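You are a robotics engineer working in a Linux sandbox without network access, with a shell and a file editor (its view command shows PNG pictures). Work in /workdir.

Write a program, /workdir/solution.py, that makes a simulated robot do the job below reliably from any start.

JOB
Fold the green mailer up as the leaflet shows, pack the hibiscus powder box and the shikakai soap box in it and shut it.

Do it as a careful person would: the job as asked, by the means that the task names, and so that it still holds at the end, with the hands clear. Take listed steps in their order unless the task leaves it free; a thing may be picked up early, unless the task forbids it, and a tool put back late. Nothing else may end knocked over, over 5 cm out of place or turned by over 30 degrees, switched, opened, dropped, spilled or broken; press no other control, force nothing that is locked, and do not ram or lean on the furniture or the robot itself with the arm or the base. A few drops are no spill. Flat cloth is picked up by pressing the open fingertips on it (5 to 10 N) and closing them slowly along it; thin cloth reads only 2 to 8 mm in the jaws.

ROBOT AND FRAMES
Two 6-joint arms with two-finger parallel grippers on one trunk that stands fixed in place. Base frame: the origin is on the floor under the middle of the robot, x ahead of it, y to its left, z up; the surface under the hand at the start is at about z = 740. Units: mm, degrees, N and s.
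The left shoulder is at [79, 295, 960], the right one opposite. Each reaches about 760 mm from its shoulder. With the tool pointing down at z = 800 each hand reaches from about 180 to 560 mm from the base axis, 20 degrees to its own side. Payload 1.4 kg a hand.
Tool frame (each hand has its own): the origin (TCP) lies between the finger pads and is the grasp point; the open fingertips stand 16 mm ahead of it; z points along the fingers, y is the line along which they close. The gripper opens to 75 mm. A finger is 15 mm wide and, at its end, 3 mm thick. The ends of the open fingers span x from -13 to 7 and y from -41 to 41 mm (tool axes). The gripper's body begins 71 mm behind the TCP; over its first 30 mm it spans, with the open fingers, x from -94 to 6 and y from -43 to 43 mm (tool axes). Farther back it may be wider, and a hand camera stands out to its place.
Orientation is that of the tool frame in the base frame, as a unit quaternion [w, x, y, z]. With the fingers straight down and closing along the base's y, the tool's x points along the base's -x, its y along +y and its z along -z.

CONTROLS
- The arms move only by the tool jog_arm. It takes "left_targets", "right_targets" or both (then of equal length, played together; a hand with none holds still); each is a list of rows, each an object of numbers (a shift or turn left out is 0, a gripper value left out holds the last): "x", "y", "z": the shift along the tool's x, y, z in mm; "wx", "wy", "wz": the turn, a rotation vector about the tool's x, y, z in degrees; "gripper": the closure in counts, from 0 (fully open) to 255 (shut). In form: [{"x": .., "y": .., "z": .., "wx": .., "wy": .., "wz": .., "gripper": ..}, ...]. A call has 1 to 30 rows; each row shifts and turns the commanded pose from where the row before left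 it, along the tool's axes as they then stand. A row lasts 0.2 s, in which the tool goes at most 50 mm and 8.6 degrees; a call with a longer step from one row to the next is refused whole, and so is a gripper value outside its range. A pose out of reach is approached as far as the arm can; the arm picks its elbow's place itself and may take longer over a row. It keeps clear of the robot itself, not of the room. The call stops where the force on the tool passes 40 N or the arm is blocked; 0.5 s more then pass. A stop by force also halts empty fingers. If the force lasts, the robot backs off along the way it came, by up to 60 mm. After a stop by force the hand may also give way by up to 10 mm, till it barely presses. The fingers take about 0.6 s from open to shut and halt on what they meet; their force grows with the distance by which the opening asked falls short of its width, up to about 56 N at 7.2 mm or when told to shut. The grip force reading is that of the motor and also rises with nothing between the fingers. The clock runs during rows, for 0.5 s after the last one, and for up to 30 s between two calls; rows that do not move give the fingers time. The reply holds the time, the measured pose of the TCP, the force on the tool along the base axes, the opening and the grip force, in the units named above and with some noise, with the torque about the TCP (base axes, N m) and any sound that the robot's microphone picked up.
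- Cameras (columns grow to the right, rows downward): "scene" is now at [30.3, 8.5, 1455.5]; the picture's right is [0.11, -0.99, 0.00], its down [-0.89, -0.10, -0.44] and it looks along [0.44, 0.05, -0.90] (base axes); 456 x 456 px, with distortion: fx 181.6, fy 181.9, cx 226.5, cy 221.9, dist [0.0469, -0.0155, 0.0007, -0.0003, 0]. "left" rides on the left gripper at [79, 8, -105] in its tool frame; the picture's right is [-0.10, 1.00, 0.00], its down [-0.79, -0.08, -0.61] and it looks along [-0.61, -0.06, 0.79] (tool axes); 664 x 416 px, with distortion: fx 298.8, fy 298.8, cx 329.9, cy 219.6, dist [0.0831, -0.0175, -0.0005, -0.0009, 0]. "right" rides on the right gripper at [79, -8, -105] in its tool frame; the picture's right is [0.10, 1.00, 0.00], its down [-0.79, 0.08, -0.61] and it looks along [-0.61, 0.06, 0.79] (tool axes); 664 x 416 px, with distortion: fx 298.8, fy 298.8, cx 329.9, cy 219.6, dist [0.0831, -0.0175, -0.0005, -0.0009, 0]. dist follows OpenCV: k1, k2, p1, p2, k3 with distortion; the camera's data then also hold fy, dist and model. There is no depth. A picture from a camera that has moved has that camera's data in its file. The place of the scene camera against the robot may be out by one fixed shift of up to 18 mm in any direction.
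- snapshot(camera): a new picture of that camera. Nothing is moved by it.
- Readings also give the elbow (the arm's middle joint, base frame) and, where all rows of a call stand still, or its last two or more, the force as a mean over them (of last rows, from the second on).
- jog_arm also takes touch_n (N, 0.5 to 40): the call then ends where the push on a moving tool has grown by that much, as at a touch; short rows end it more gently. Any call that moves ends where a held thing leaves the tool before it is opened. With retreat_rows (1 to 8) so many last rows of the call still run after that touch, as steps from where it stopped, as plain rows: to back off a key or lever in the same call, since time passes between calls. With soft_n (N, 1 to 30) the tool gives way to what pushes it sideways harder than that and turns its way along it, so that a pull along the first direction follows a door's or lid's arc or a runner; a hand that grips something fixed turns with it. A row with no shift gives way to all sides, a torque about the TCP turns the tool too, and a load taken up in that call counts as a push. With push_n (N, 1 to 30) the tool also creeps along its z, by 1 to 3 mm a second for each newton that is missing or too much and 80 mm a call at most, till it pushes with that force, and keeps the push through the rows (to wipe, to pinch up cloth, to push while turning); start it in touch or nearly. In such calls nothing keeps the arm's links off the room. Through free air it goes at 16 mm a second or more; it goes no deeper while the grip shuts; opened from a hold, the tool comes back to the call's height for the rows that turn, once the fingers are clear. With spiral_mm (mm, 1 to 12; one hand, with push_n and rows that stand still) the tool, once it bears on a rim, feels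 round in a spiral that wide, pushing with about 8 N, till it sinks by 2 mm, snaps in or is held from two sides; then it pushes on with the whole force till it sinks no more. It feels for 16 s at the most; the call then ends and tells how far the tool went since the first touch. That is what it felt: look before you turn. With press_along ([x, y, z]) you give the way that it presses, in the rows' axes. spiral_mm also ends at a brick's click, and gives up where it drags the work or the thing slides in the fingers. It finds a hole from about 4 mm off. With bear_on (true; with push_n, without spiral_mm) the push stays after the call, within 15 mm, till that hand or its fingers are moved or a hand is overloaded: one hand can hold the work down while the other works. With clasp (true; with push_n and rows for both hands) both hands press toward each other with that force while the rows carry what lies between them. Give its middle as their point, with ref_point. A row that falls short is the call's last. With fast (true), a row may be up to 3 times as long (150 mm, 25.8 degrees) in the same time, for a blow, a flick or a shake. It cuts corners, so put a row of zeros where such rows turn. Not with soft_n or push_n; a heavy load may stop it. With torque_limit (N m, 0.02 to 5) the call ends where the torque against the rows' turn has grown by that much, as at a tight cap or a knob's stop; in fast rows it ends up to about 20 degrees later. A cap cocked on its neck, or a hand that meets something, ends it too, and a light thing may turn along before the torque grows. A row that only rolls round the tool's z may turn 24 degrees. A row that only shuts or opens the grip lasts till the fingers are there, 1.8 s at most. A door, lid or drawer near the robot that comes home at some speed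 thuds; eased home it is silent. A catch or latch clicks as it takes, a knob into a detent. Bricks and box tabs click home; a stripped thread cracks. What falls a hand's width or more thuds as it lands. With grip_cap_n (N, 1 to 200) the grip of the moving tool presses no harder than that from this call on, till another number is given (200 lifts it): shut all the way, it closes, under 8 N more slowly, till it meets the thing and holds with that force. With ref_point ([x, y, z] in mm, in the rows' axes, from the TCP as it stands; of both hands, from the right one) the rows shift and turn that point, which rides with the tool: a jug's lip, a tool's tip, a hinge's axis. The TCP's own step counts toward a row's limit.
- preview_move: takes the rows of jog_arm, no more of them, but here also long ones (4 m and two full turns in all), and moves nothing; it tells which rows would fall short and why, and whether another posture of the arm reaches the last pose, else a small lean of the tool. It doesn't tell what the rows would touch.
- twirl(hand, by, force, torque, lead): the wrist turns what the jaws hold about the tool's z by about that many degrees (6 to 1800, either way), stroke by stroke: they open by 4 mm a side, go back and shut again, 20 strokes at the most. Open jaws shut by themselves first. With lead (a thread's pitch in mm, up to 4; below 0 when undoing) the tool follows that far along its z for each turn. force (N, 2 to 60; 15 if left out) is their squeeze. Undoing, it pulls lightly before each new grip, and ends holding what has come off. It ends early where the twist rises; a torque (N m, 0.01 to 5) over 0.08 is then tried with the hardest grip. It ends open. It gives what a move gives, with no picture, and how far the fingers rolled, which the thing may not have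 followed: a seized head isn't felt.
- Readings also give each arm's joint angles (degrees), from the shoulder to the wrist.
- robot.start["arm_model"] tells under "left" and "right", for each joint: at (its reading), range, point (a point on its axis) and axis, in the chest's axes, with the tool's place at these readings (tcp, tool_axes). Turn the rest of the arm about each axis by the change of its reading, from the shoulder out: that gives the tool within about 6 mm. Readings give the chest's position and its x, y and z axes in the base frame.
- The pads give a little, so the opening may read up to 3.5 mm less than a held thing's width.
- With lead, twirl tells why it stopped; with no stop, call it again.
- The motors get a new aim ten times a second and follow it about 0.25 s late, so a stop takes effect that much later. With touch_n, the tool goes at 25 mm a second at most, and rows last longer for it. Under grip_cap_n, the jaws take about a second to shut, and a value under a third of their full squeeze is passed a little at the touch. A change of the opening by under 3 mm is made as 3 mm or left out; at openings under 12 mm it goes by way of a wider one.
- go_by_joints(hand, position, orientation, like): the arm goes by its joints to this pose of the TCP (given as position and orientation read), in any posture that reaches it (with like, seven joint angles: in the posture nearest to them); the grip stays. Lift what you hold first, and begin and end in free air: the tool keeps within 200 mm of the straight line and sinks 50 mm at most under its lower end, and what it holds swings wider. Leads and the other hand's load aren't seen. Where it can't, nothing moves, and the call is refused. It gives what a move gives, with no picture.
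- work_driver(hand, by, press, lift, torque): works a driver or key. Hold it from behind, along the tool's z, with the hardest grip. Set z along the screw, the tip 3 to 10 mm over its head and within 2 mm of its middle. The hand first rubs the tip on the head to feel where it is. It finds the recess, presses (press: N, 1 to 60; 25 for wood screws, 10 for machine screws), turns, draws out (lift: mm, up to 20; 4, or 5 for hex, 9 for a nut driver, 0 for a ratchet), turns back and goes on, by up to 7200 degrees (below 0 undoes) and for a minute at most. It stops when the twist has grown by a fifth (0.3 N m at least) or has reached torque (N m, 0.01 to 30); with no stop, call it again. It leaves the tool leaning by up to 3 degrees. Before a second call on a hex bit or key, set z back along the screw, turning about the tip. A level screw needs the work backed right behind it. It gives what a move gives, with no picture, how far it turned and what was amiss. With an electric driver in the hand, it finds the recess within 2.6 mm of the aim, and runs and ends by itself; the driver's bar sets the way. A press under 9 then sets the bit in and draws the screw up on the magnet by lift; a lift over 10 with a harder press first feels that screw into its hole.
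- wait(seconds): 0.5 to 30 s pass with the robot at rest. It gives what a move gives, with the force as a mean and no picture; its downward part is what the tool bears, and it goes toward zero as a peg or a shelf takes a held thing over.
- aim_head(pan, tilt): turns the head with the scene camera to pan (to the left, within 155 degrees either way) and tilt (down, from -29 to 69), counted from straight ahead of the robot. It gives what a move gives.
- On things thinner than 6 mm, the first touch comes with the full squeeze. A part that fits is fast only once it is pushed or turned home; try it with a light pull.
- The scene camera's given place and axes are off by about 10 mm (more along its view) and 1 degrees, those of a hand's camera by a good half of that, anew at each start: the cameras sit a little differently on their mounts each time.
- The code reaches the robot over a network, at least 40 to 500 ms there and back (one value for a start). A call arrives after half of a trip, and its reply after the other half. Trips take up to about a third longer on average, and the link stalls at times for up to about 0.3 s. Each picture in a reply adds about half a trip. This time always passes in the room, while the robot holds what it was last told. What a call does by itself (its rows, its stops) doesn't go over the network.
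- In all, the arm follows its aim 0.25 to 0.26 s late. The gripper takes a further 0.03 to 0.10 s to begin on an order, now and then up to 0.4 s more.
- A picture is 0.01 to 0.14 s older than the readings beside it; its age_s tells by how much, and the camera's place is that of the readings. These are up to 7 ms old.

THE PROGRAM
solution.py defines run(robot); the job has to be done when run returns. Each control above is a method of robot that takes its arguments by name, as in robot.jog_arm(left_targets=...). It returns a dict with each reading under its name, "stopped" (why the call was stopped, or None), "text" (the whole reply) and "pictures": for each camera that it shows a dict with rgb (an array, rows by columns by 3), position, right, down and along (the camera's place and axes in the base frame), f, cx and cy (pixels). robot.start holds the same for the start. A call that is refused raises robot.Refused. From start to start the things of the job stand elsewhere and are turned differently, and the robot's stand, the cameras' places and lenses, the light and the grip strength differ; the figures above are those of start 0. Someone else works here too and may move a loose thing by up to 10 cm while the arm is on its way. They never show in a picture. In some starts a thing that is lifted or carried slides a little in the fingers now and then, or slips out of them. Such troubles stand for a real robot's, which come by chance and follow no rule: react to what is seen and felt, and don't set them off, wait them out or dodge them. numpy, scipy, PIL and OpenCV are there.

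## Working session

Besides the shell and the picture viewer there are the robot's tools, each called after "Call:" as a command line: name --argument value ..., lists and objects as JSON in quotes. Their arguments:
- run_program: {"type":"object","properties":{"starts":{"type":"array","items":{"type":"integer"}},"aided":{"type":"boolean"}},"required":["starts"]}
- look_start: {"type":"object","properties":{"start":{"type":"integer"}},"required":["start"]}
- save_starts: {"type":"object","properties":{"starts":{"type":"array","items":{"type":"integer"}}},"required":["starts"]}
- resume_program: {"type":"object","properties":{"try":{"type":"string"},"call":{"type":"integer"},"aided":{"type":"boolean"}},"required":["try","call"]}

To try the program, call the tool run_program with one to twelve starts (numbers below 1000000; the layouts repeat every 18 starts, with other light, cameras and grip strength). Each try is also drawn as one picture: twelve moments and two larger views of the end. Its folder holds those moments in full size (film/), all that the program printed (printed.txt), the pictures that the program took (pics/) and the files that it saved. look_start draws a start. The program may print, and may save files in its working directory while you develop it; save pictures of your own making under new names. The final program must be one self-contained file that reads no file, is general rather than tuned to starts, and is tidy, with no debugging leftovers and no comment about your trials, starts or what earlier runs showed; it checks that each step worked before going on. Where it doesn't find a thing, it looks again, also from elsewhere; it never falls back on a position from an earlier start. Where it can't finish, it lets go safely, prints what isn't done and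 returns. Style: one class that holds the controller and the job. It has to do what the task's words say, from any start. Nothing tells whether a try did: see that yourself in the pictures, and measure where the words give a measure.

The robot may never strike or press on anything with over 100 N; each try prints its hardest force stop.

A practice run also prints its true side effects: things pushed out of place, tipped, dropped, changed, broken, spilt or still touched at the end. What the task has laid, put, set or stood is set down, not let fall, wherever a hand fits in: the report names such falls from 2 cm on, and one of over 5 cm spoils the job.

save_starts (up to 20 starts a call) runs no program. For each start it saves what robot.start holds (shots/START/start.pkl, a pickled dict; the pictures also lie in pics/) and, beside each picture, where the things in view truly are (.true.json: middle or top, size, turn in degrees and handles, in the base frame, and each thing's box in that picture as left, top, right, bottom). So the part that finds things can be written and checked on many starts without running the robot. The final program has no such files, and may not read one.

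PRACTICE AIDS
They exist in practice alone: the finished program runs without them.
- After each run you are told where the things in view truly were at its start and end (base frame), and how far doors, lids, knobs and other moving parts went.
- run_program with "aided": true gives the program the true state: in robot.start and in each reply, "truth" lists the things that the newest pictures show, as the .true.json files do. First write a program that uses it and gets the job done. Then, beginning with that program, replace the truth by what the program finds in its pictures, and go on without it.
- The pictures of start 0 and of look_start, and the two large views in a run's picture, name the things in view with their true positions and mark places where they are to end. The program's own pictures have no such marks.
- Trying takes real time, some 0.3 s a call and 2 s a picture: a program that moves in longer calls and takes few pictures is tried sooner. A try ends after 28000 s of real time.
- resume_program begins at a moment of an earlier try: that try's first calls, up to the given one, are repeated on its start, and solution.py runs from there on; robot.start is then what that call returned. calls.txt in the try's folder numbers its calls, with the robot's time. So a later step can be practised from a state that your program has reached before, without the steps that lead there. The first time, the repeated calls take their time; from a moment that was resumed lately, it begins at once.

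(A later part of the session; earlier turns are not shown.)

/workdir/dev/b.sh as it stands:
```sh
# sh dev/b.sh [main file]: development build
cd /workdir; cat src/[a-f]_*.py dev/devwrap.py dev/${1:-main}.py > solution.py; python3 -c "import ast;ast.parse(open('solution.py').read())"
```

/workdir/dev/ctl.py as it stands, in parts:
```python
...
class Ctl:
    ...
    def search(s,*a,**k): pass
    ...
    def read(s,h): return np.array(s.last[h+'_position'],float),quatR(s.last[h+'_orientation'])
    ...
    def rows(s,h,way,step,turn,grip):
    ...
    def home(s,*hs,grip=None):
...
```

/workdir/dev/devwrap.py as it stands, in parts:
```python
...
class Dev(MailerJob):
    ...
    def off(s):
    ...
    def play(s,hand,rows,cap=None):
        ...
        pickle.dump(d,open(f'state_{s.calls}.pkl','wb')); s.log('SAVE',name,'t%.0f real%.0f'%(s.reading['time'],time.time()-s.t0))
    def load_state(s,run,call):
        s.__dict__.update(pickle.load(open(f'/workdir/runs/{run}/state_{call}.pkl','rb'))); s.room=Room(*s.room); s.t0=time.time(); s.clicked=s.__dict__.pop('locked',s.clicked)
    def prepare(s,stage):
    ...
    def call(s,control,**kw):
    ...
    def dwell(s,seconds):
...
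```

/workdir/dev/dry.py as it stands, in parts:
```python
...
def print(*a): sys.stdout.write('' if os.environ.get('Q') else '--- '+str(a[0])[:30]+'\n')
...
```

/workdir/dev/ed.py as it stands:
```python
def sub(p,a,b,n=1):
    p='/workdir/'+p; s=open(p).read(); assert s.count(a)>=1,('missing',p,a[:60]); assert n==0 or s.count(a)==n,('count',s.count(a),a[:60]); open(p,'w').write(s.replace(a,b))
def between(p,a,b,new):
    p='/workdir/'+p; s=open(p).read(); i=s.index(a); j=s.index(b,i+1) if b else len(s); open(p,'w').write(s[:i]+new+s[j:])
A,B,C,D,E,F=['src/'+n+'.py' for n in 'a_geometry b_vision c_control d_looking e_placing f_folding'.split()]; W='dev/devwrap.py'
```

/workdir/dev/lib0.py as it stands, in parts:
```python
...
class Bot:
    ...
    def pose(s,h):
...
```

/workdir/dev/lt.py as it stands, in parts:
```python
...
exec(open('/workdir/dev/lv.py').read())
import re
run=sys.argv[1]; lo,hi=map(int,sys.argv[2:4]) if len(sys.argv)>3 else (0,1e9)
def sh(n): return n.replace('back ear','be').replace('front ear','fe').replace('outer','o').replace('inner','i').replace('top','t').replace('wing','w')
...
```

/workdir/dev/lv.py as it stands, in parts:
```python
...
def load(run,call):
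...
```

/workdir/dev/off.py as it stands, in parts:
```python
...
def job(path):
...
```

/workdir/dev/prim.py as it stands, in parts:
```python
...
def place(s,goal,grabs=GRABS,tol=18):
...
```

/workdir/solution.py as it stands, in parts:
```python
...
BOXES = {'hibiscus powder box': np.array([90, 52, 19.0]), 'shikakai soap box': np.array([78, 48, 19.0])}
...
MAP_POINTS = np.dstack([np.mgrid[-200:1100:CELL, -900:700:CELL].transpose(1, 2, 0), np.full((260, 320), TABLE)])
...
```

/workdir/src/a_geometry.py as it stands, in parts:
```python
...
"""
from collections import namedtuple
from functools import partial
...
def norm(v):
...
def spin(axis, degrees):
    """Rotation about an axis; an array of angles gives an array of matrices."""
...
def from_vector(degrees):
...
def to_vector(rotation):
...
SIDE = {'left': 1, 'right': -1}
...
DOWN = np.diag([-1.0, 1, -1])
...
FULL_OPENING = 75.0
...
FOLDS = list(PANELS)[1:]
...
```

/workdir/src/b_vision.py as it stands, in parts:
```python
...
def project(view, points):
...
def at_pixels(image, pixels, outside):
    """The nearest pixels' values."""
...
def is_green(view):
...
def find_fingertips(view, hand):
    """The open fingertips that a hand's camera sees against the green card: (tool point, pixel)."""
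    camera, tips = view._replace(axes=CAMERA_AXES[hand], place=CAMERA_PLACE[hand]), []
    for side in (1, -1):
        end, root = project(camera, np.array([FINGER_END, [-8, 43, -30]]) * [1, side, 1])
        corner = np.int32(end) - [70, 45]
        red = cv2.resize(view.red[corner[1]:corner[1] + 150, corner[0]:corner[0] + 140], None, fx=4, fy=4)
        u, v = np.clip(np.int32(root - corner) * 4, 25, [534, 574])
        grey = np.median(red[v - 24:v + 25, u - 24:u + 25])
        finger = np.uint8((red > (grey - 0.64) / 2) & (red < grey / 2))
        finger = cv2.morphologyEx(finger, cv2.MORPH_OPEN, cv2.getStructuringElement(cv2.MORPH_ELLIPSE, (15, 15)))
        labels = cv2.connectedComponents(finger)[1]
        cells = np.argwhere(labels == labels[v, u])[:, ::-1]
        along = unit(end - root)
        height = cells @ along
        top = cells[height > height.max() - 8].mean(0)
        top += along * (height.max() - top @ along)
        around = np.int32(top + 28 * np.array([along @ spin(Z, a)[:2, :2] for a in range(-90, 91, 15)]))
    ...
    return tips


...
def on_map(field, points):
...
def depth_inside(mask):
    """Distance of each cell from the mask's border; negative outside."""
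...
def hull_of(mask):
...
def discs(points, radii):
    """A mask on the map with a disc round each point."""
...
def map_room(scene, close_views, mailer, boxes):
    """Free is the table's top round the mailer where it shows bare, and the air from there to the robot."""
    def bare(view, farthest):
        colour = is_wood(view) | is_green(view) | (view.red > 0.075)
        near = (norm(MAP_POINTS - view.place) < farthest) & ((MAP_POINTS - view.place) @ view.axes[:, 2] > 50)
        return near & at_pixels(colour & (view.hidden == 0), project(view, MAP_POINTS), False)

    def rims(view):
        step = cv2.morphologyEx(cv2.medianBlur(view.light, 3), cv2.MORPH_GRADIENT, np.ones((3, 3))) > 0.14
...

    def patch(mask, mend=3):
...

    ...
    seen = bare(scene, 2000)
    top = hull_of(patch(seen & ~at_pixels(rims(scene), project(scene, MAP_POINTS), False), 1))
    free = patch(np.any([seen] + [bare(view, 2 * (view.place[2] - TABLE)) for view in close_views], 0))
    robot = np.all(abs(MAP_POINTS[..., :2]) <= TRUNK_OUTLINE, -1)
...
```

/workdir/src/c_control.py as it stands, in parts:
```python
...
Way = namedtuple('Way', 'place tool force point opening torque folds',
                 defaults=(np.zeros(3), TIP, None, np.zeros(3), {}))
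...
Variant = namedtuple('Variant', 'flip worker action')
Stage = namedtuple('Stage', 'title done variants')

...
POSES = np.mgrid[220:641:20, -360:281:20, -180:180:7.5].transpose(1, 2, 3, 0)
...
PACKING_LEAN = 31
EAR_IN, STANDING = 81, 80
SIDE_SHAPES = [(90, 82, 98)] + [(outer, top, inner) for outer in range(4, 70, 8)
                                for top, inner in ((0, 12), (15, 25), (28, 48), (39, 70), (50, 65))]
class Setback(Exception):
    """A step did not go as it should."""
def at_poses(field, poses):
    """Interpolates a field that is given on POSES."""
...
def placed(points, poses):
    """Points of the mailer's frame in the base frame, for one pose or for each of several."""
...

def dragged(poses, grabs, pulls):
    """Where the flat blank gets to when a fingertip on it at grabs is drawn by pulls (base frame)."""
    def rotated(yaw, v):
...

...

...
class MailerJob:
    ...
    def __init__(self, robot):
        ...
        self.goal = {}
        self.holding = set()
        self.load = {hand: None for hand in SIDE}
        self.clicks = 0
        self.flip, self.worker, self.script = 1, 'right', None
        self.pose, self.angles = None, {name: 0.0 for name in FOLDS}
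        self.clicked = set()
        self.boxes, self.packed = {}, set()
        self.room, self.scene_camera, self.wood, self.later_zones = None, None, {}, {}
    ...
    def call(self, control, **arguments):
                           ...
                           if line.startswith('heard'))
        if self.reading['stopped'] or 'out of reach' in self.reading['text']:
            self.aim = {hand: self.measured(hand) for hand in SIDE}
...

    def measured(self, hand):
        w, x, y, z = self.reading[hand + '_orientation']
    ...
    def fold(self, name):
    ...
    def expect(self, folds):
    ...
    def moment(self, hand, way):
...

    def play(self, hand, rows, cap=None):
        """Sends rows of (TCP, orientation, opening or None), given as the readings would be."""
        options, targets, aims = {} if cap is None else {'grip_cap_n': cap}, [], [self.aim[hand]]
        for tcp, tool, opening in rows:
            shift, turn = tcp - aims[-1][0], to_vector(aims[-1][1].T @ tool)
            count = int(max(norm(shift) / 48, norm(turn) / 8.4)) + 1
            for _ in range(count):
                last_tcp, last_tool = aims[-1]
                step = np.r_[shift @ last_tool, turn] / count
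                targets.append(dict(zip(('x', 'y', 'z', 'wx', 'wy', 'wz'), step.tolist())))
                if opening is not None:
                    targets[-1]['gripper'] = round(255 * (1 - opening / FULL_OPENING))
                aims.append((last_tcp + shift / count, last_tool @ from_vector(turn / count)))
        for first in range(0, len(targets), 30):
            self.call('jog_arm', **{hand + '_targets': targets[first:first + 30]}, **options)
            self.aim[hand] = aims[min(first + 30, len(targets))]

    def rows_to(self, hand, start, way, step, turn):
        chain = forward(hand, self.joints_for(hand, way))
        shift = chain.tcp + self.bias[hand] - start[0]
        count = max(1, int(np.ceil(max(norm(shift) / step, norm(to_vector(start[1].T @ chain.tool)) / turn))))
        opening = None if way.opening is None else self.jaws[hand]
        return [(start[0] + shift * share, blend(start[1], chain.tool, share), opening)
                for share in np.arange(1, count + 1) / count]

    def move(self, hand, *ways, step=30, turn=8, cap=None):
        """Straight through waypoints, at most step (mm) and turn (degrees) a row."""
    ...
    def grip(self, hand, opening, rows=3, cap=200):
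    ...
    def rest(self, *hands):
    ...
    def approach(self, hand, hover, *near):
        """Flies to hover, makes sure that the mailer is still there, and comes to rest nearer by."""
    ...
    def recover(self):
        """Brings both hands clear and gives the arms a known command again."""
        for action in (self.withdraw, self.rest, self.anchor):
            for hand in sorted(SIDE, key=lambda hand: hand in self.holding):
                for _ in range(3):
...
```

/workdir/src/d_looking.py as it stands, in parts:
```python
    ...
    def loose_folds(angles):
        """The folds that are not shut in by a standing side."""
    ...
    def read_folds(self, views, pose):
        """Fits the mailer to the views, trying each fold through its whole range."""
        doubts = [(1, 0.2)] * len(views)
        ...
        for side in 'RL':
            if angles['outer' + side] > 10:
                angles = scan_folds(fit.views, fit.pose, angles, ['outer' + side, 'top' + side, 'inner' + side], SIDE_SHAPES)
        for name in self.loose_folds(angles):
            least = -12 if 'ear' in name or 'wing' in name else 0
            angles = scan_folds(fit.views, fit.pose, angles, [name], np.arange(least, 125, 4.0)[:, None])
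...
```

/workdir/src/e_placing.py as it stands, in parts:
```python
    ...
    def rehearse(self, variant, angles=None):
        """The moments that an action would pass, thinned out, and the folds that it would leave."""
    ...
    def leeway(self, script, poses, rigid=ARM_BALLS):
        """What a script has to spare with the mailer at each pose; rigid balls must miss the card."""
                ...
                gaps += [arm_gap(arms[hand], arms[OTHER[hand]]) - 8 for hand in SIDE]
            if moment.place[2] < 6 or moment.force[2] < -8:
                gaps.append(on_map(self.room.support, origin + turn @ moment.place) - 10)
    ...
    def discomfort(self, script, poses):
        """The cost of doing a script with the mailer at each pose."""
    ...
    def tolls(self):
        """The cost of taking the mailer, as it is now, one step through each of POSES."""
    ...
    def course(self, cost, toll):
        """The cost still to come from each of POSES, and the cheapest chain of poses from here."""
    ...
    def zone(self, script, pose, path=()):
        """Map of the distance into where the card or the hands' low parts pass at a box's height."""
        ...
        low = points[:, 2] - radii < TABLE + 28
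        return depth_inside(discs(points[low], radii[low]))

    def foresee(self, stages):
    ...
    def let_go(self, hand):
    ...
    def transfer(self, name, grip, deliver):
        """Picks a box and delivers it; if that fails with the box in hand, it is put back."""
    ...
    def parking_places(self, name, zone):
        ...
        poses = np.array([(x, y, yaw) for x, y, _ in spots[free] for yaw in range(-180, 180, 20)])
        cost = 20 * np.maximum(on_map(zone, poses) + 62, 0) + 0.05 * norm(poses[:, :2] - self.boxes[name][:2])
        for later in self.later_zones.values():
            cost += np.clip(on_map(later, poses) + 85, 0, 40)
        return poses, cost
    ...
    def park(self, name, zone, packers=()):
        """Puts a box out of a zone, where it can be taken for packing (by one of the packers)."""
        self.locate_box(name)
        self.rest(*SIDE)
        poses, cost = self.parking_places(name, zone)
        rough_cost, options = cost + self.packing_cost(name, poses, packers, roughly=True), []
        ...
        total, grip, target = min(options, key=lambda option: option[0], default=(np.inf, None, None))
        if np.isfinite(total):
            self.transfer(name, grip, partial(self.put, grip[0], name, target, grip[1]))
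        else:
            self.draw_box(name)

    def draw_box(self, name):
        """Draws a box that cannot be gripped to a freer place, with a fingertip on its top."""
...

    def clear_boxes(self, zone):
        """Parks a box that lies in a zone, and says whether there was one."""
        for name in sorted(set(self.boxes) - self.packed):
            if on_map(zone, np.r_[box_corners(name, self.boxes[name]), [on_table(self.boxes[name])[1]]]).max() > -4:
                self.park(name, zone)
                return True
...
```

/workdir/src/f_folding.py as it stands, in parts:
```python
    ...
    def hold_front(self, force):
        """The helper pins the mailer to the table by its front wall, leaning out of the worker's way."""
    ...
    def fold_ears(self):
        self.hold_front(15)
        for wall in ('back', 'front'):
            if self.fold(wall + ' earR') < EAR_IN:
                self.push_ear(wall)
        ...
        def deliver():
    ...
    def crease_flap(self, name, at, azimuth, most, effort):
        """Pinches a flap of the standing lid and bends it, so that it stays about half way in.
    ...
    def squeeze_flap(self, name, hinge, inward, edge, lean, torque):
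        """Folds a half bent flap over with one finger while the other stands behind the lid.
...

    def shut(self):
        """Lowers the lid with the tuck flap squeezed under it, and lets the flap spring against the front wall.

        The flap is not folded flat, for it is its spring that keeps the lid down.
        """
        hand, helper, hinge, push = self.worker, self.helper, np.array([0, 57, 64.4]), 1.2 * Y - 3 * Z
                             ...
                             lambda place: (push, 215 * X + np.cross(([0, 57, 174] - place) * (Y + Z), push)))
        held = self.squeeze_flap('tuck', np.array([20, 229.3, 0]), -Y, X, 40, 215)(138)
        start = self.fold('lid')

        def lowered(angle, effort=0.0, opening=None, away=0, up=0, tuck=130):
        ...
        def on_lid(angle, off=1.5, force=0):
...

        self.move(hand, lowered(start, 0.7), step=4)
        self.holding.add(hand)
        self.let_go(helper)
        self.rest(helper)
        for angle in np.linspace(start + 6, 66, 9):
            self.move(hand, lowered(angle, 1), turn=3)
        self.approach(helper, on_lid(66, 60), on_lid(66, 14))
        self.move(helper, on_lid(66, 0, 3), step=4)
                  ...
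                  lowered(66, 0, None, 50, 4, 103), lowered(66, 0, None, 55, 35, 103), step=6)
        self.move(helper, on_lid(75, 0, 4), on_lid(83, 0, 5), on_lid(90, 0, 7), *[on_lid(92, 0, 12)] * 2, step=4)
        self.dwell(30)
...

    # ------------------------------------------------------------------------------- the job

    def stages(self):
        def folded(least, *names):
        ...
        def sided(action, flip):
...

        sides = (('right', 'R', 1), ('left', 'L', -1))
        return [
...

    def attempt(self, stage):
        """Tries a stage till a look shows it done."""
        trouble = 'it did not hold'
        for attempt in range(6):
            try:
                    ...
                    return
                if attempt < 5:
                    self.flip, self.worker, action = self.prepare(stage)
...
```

View /tmp/a.png

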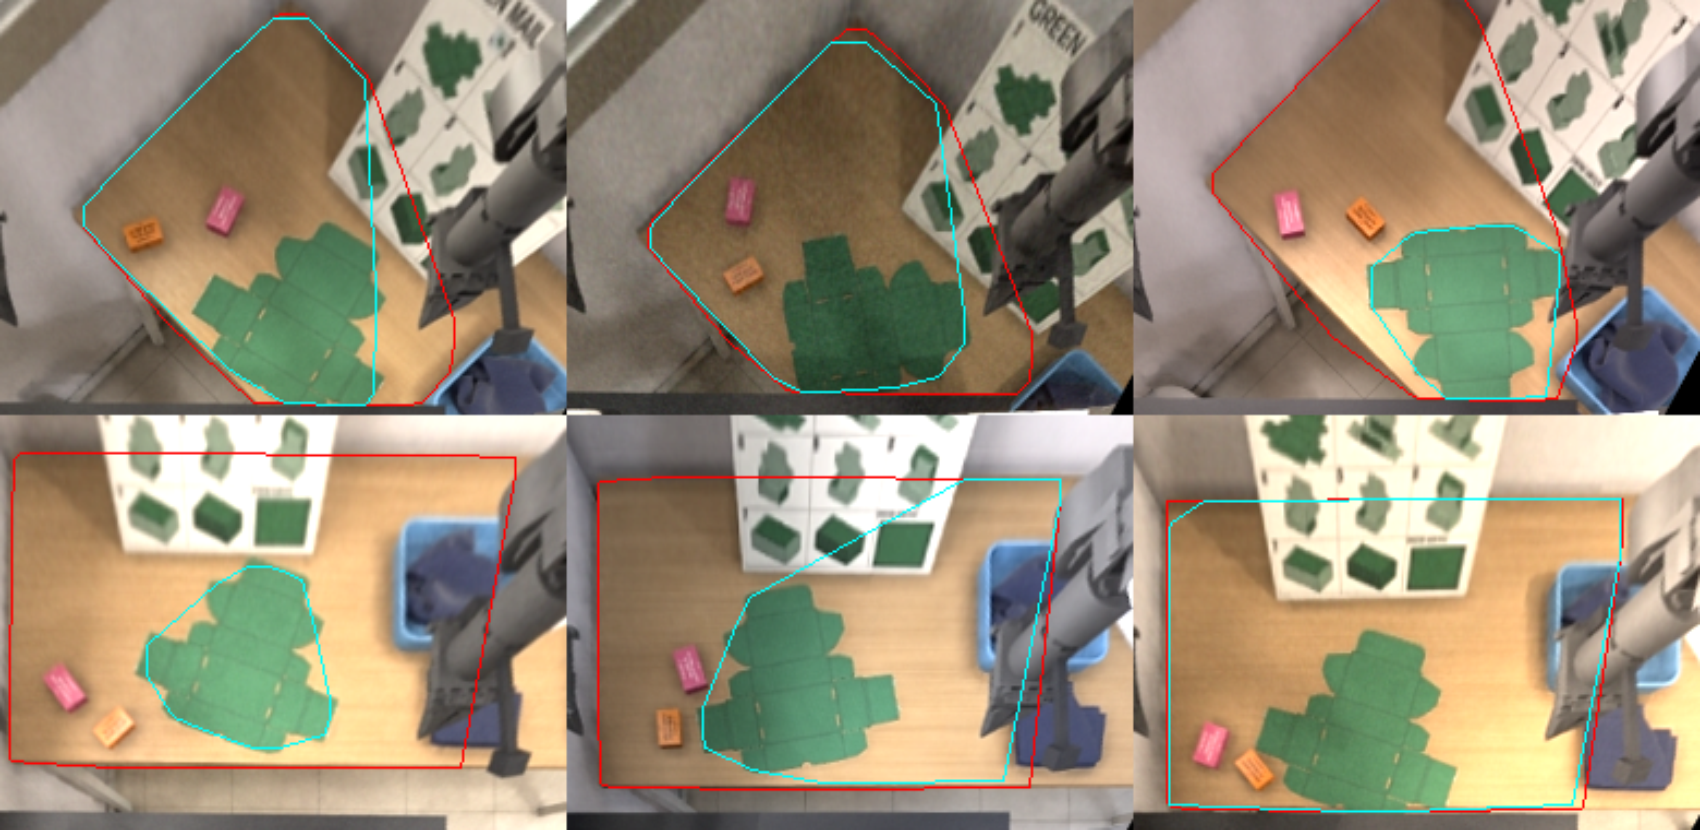

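```bash
cd /workdir; cat > /tmp/e1.py <<'EOF'
exec(open('/workdir/dev/ed.py').read())
between(B,"    def rims(view):","        labels = cv2.connected","""    def patch(mask, cuts=False):
        mask = (cv2.morphologyEx(np.uint8(mask), cv2.MORPH_CLOSE, np.ones((3, 3))) > cuts) | known
""")
sub(B,"""    top = hull_of(patch(seen & ~at_pixels(rims(scene), project(scene, MAP_POINTS), False), 1))
""","""    rims = cv2.morphologyEx(cv2.medianBlur(scene.light, 3), cv2.MORPH_GRADIENT, np.ones((3, 3))) > 0.14
    rims &= cv2.dilate(np.uint8(is_green(scene) | (scene.red > 0.2)), np.ones((9, 9))) == 0
    top = hull_of(patch(seen, at_pixels(rims, project(scene, MAP_POINTS), False)))
""")
EOF
python3 /tmp/e1.py; python3 /tmp/t.py
```

```text
(no output)
```

View /tmp/a.png

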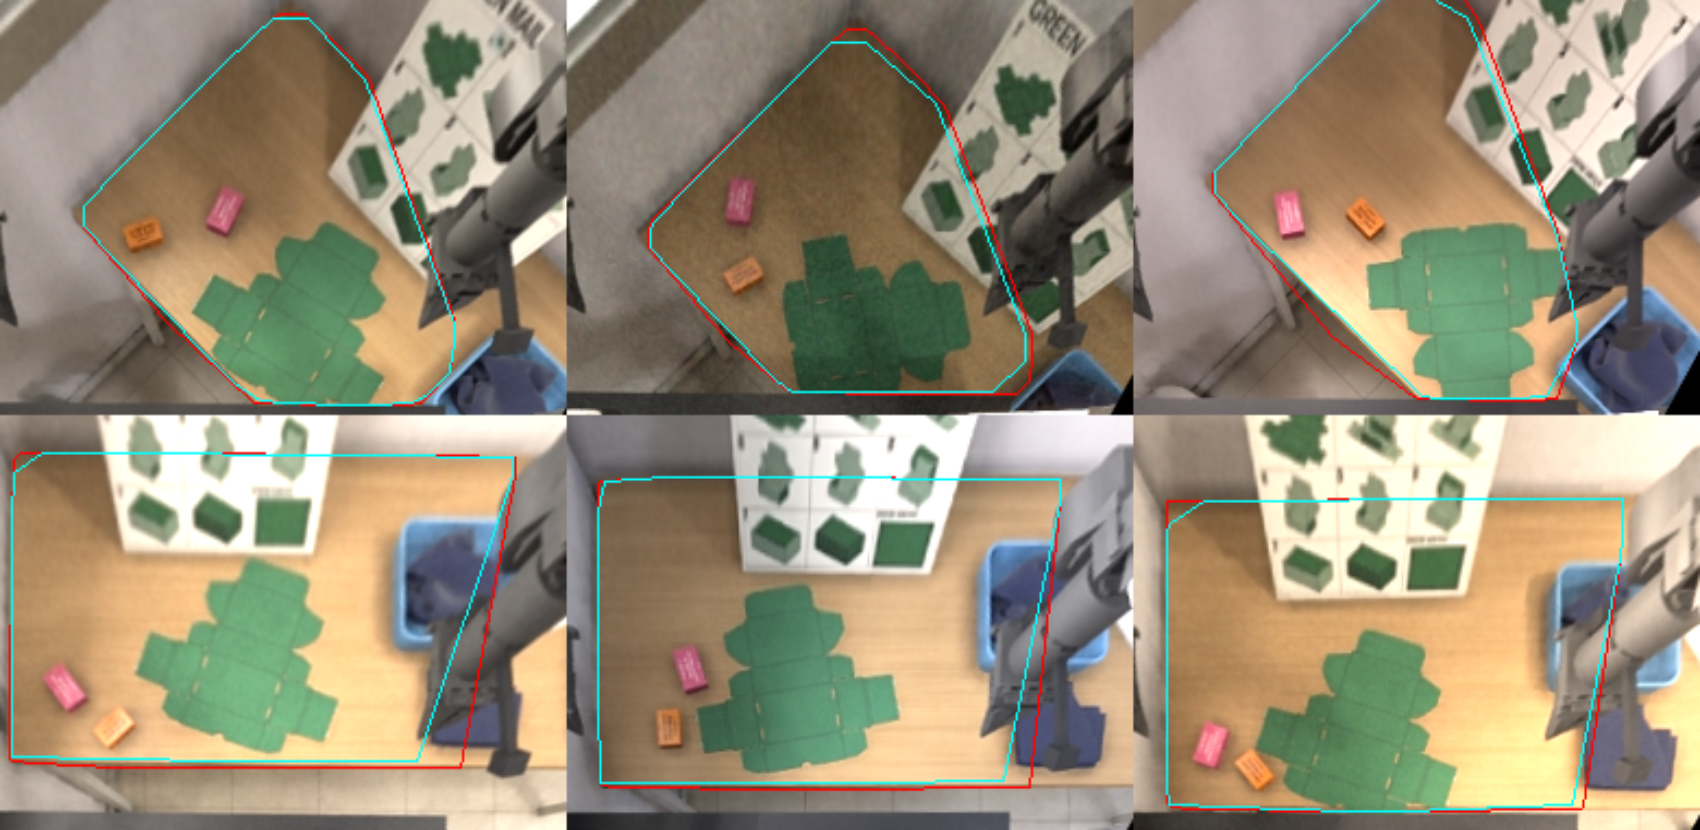

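```bash
cd /workdir; cat > /tmp/e1.py <<'EOF'
exec(open('/workdir/dev/ed.py').read())
sub(A,"from collections import namedtuple","import re\nfrom collections import namedtuple")
sub(B,"""    top = hull_of(patch(seen, at_pixels(rims, project(scene, MAP_POINTS), False)))
""","""    top = hull_of(patch(seen, at_pixels(rims, project(scene, MAP_POINTS), False))
                  | (depth_inside(hull_of(patch(seen))) > 35))
""")
sub(B,'''the air from there to the robot."""''','''the air from there to the robot.

    The floor may have the table's hue, so its edge is taken where the brightness steps.
    """''')
# shortfalls and wedge grip
between(C,"        if self.reading['stopped'] or 'out of reach'","    def measured","""        short = max((float(amount) for amounts in re.findall(r'short by ([\\d.]+) mm and ([\\d.]+)', self.reading['text'])
                     for amount in amounts), default=0)
        if self.reading['stopped'] or short > 5:
            self.aim = {hand: self.measured(hand) for hand in SIDE}
            raise Setback(self.reading['stopped'] or 'a move fell short')

""")
between(C,"    def play(self","    def rows_to",'''    def play(self, hand, rows, cap=None):
        """Sends rows of (TCP, orientation, opening or None), given as the readings would be."""
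        options, targets, aims, sources = {} if cap is None else {'grip_cap_n': cap}, [], [self.aim[hand]], []
        for source, (tcp, tool, opening) in enumerate(rows):
            shift, turn = tcp - aims[-1][0], to_vector(aims[-1][1].T @ tool)
            count = int(max(norm(shift) / 48, norm(turn) / 8.4)) + 1
            for _ in range(count):
                last_tcp, last_tool = aims[-1]
                step = np.r_[shift @ last_tool, turn] / count
                targets.append(dict(zip(('x', 'y', 'z', 'wx', 'wy', 'wz'), step.tolist())))
                if opening is not None:
                    targets[-1]['gripper'] = round(255 * (1 - opening / FULL_OPENING))
                aims.append((last_tcp + shift / count, last_tool @ from_vector(turn / count)))
                sources.append(source)
        for first in range(0, len(targets), 30):
            try:
                self.call('jog_arm', **{hand + '_targets': targets[first:first + 30]}, **options)
            except Setback as setback:
                lost = re.search(r'row (\\d+).*held thing', str(setback))
                if not (lost and self.loose_grip):
                    raise
                return self.play(hand, rows[sources[first + int(lost[1]) - 1]:], cap)
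            self.aim[hand] = aims[min(first + 30, len(targets))]

''')
sub(C,"""        self.holding = set()
""","""        self.holding = set()
        self.loose_grip = False                           # the jaws only wedge the card, so they may seem empty
""")
sub(C,"""        self.clicked = set()
""","""        self.moving, self.clicked = (), set()
""")
sub(C,"""known command again.\"\"\"
""","""known command again.\"\"\"
        self.loose_grip = False
""")
sub(C,"'title done variants')","'title done folds variants')")
# looks
sub(D,'''trying each fold through its whole range."""''','''trying each fold that is being worked on through its whole range."""''')
sub(D,"""            if angles['outer' + side] > 10:""","""            if 'outer' + side in self.moving and angles['outer' + side] > 10:""")
sub(D,"""        for name in self.loose_folds(angles):
            least""","""        for name in [name for name in self.loose_folds(angles) if name in self.moving]:
            least""")
between(F,"        sides = (('right', 'R', 1)","    def attempt",'''        def ears(side):
            return 'back ear' + side, 'front ear' + side

        sides, walls = (('right', 'R', 1), ('left', 'L', -1)), ('front', 'back', 'lid')
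        return [
            Stage('the front wall is not up', folded(74, 'front'), ('front', 'front earR', 'front earL'),
                  [Variant(flip, hand, self.raise_front) for flip, hand in product((1, -1), SIDE)]),
            Stage('the back wall is not up', folded(74, 'back'), (*walls, *ears('R'), *ears('L'), 'wingR', 'wingL'),
                  [sided(self.raise_back, flip) for flip in (1, -1)]),
            *[Stage(f'the {word} ears are not in', folded(EAR_IN, *ears(side)), (*walls, *ears('R'), *ears('L')),
                    [sided(self.fold_ears, flip)]) for word, side, flip in sides],
            *[Stage(f'the {word} side is not locked', partial(self.locked, side),
                    (*walls, *ears(side), 'outer' + side, 'top' + side, 'inner' + side),
                    [sided(self.fold_side, flip)]) for word, side, flip in sides],
            *[Stage(f'the {name} is not packed', partial(self.is_packed, name), ('lid',),
                    [Variant(1, hand, partial(self.pack, name, slot)) for hand in SIDE])
              for name, slot in zip(BOXES, (30, -32))],
            *[Stage(f'the {word} wing is not in', folded(83, 'wing' + side), ('lid', 'wing' + side),
                    [sided(self.fold_wing, flip)]) for word, side, flip in sides],
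            Stage('the lid is not shut', folded(86, 'lid'), ('lid', 'tuck'),
                  [sided(self.shut, flip) for flip in (1, -1)])]

''')
sub(F,"""        trouble = 'it did not hold'
        for attempt in range(6):""","""        self.moving, trouble = stage.folds, 'it did not hold'
        for attempt in range(ATTEMPTS + 1):""")
sub(F,"if attempt < 5:","if attempt < ATTEMPTS:")
sub(C,"EAR_IN, STANDING = 81, 80","EAR_IN, STANDING = 81, 80\nATTEMPTS = 8")
# shut
sub(F,"""        self.hold_front(15)
        if self.fold('tuck') < 30:
            self.crease_flap(""","""        pinned = self.fold('lid') < 7 or self.fold('tuck') < 30
        if pinned:
            self.hold_front(15)
        if self.fold('tuck') < 30:
            self.crease_flap(""")
sub(F,"""        held = self.squeeze_flap('tuck', np.array([20, 229.3, 0]), -Y, X, 40, 215)(138)
        start = self.fold('lid')
""","""        held = self.squeeze_flap('tuck', np.array([20, 229.3, 0]), -Y, X, 40, 215 * pinned)(138)
        start = self.fold('lid')
""")
sub(F,"""        self.move(hand, lowered(start, 0.7), step=4)
        self.holding.add(hand)
        self.let_go(helper)
        self.rest(helper)
        for angle in np.linspace(start + 6, 66, 9):
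            self.move(hand, lowered(angle, 1), turn=3)
""","""        self.loose_grip = True
        self.move(hand, lowered(start, 0.7 * pinned), step=4)
        self.holding.add(hand)
        if pinned:
            self.let_go(helper)
            self.rest(helper)
        for angle in np.linspace(start, 66, 11)[1:]:
            self.move(hand, lowered(angle, min(1, (angle - start) / (0.7 * abs(start) + 1))), turn=3)
""")
sub(F,"""The flap is not folded flat, for it is its spring that keeps the lid down.
""","""The flap is not folded flat, for it is its spring that keeps the lid down. Under a lid that
        already leans there is no room to pin the front wall.
""")
sub(F,"""        self.move(helper, on_lid(75, 0, 4)""","""        self.loose_grip = False
        self.move(helper, on_lid(75, 0, 4)""")
# support, zones, parking
sub(E,"if moment.place[2] < 6 or","if moment.place[2] < 13 or")
sub(E,"""        return depth_inside(discs(points[low], radii[low]))
""","""        return depth_inside(cv2.morphologyEx(np.uint8(discs(points[low], radii[low])), cv2.MORPH_CLOSE, np.ones((9, 9))) > 0)
""")
sub(E,"""        cost = 20 * np.maximum(on_map(zone, poses) + 62, 0) +""","""        cost = 20 * np.maximum(intrusion(zone, name, poses) + 20, 0) +""")
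sub(E,"""            cost += np.clip(on_map(later, poses) + 85, 0, 40)""","""            cost += np.clip(intrusion(later, name, poses) + 45, 0, 40)""")
sub(E,'''        """Puts a box out of a zone, where it can be taken for packing (by one of the packers)."""''','''        """Puts a box out of a zone, where it can be taken for packing (by one of the packers).

        Says whether it was moved: it is left if no place is much farther out of the zone.
        """''')
sub(E,"""        if np.isfinite(total):
            self.transfer(name, grip, partial(self.put, grip[0], name, target, grip[1]))
        else:
            self.draw_box(name)
""","""        if not np.isfinite(total):
            self.draw_box(name)
        elif packers or intrusion(zone, name, target) < intrusion(zone, name, self.boxes[name]) - 12:
            self.transfer(name, grip, partial(self.put, grip[0], name, target, grip[1]))
        else:
            return False
        return True
""")
between(E,"    def clear_boxes",None,'''    def clear_boxes(self, zone):
        """Parks a box that lies in a zone, and says whether it did."""
        return any(intrusion(zone, name, self.boxes[name]) > -4 and self.park(name, zone)
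                   for name in sorted(set(self.boxes) - self.packed))
''')
sub(C,"def dragged(",'''def intrusion(zone, name, poses):
    """How far a box at each pose reaches into a zone."""
    outline = np.array([(x, y, 0) for x, y in product((-0.5, 0, 0.5), repeat=2)]) * BOXES[name]
    return on_map(zone, placed(outline, poses)).max(-1)


def dragged(''')
sub(W,"def load_state(s,run,call):\n        s.__dict__.update(pickle.load(open(f'/workdir/runs/{run}/state_{call}.pkl','rb')));","def load_state(s,run,call):\n        s.__dict__.update(pickle.load(open(f'/workdir/runs/{run}/state_{call}.pkl','rb'))); s.moving=FOLDS;")
EOF
python3 /tmp/e1.py; sh dev/b.sh; cat > /tmp/t.py <<'EOF'
exec(open('/workdir/dev/off.py').read())
p='/workdir/runs/086_start21/state_182.pkl'; j=job(p); j.later_zones=pickle.load(open(p,'rb'))['later_zones']
st=j.stages()[1]; scripts=[j.rehearse(v)[0] for v in st.variants]; fields=[j.discomfort(s,POSES) for s in scripts]; tc,path=j.course(np.min(fields,0),j.tolls())
best=np.argmin([at_poses(f,path[-1:])[0] for f in fields]); z=j.zone(scripts[best],path[-1],path); print(path[-1],at_poses(fields[best],path[-1:]))
j.locate_box=lambda n:None; j.rest=lambda *h:None
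def tr(name,grip,deliver): print('transfer',name,grip,deliver.args[2],intrusion(z,name,j.boxes[name]),intrusion(z,name,deliver.args[2])); j.boxes[name]=deliver.args[2]+[2,-2,1]
j.transfer=tr
for i in range(5): t=time.time(); print(j.clear_boxes(z),time.time()-t)
j=job('/workdir/runs/086_start31/state_855.pkl'); st=j.stages()[-1]
for lid in (16,35,57):
    j.angles['lid']=lid; print(lid,[j.leeway(j.rehearse(v)[0],j.pose[None]) for v in st.variants],[j.discomfort(j.rehearse(v)[0],POSES).min() for v in st.variants])
EOF
python3 /tmp/t.py
```

```text
[340.  -40.  -97.5] [340.5]
transfer hibiscus powder box ('left', 45, array([651.5,  54. ,  -1.6])) [680. 100. -20.] 10.0 -35.0
True 0.45133185386657715
transfer shikakai soap box ('left', 45, array([596.9, 232.1,  38.7])) [600. 240. -20.] 25.0 5.0
True 0.6156344413757324
False 0.00010919570922851562
False 7.128715515136719e-05
False 6.866455078125e-05
16 [array([-3.]), array([12.4])] [np.float64(0.0), np.float64(0.0)]
35 [array([-3.3]), array([12.3])] [np.float64(0.0), np.float64(0.0)]
57 [array([-3.7]), array([12.1])] [np.float64(0.0), np.float64(0.0)]
```

```bash
cd /workdir; cat > /tmp/e1.py <<'EOF'
exec(open('/workdir/dev/ed.py').read())
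between(F,"    def shut(self):","    # ------------------------------------------------------------------------------- the job",'''    def on_lid(self, angle, off=1.5, force=0):
        return Way(LID_HINGE + spin(X, angle) @ [-45, off, 75], spin(Y, -35) @ spin(X, 10) @ DOWN, -force * Z,
                   opening=0, folds={'lid': angle})

    def lower_lid(self):
        """Lowers the lid with the tuck flap squeezed under it, and lets the flap spring against the front wall.

        The flap is not folded flat, for it is its spring that keeps the lid down. Under a lid that
        already leans there is no room to pin the front wall. The helper is left on the lid.
        """
        hand, helper, push = self.worker, self.helper, 1.2 * Y - 3 * Z
        pinned = self.fold('lid') < 7 or self.fold('tuck') < 30
        if pinned:
            self.hold_front(15)
        if self.fold('tuck') < 30:
            self.crease_flap('tuck', np.array([57, 264.7]), 45, 76,
                             lambda place: (push, 215 * X + np.cross(([0, 57, 174] - place) * (Y + Z), push)))
        held = self.squeeze_flap('tuck', np.array([20, 229.3, 0]), -Y, X, 40, 215 * pinned)(138)
        start = self.fold('lid')

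        def lowered(angle, effort=0.0, opening=None, away=0, up=0, tuck=130):
            tool = spin(X, angle - start) @ held.tool
            place = LID_HINGE + spin(X, angle - start) @ (held.place - LID_HINGE + up * Y) - away * tool[:, 2]
            force = spin(X, angle) @ [0, -np.interp(angle, [0, 25], [1, 2.8]), -np.interp(angle, [0, 45], [5, 1.5])]
            return Way(place, tool, effort * force, opening=opening, folds={'lid': angle, 'tuck': tuck})

        self.loose_grip = True
        self.move(hand, lowered(start, 0.7 * pinned), step=4)
        self.holding.add(hand)
        if pinned:
            self.let_go(helper)
            self.rest(helper)
        for angle in np.linspace(start, TUCKED, 11)[1:]:
            self.move(hand, lowered(angle, min(1, (angle - start) / (0.7 * abs(start) + 1))), turn=3)
        self.approach(helper, self.on_lid(TUCKED, 60), self.on_lid(TUCKED, 14))
        self.move(helper, self.on_lid(TUCKED, 0, 3), step=4)
        self.move(hand, *[lowered(TUCKED, 0, held.opening + 8, 0, 4)] * 2, lowered(TUCKED, 0, None, 25, 4, 110),
                  lowered(TUCKED, 0, None, 50, 4, 103), lowered(TUCKED, 0, None, 55, 35, 103), step=6)
        self.loose_grip = False

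    def shut(self):
        """Gets the tuck flap in behind the front wall, then presses the lid home."""
        helper, on_lid, start = self.helper, self.on_lid, self.fold('lid')
        if start < TUCKED:
            self.lower_lid()
        else:
            self.approach(helper, on_lid(start, 60), on_lid(start, 14))
        self.move(helper, *[on_lid(angle, 0, force) for angle, force in ((75, 4), (83, 5)) if angle > start],
                  on_lid(90, 0, 7), *[on_lid(92, 0, 12)] * 2, step=4)
        self.dwell(30)
        self.move(helper, on_lid(90, 0, 3), on_lid(88), on_lid(80), step=2)
        self.move(helper, on_lid(80, 60))
        self.expect({'lid': 91, 'tuck': 89})

''')
sub(C,"EAR_IN, STANDING = 81, 80\n","LID_HINGE = np.array([0, 57, 64.4])\nEAR_IN, STANDING, TUCKED = 81, 80, 66                     # degrees of an ear, a side and the lid\n")
EOF
python3 /tmp/e1.py; sh dev/b.sh; python3 /tmp/t.py | tail -3
```

```text
16 [array([-3.]), array([12.4])] [np.float64(0.0), np.float64(0.0)]
35 [array([-3.3]), array([12.3])] [np.float64(0.0), np.float64(0.0)]
57 [array([-3.7]), array([12.1])] [np.float64(0.0), np.float64(0.0)]
```

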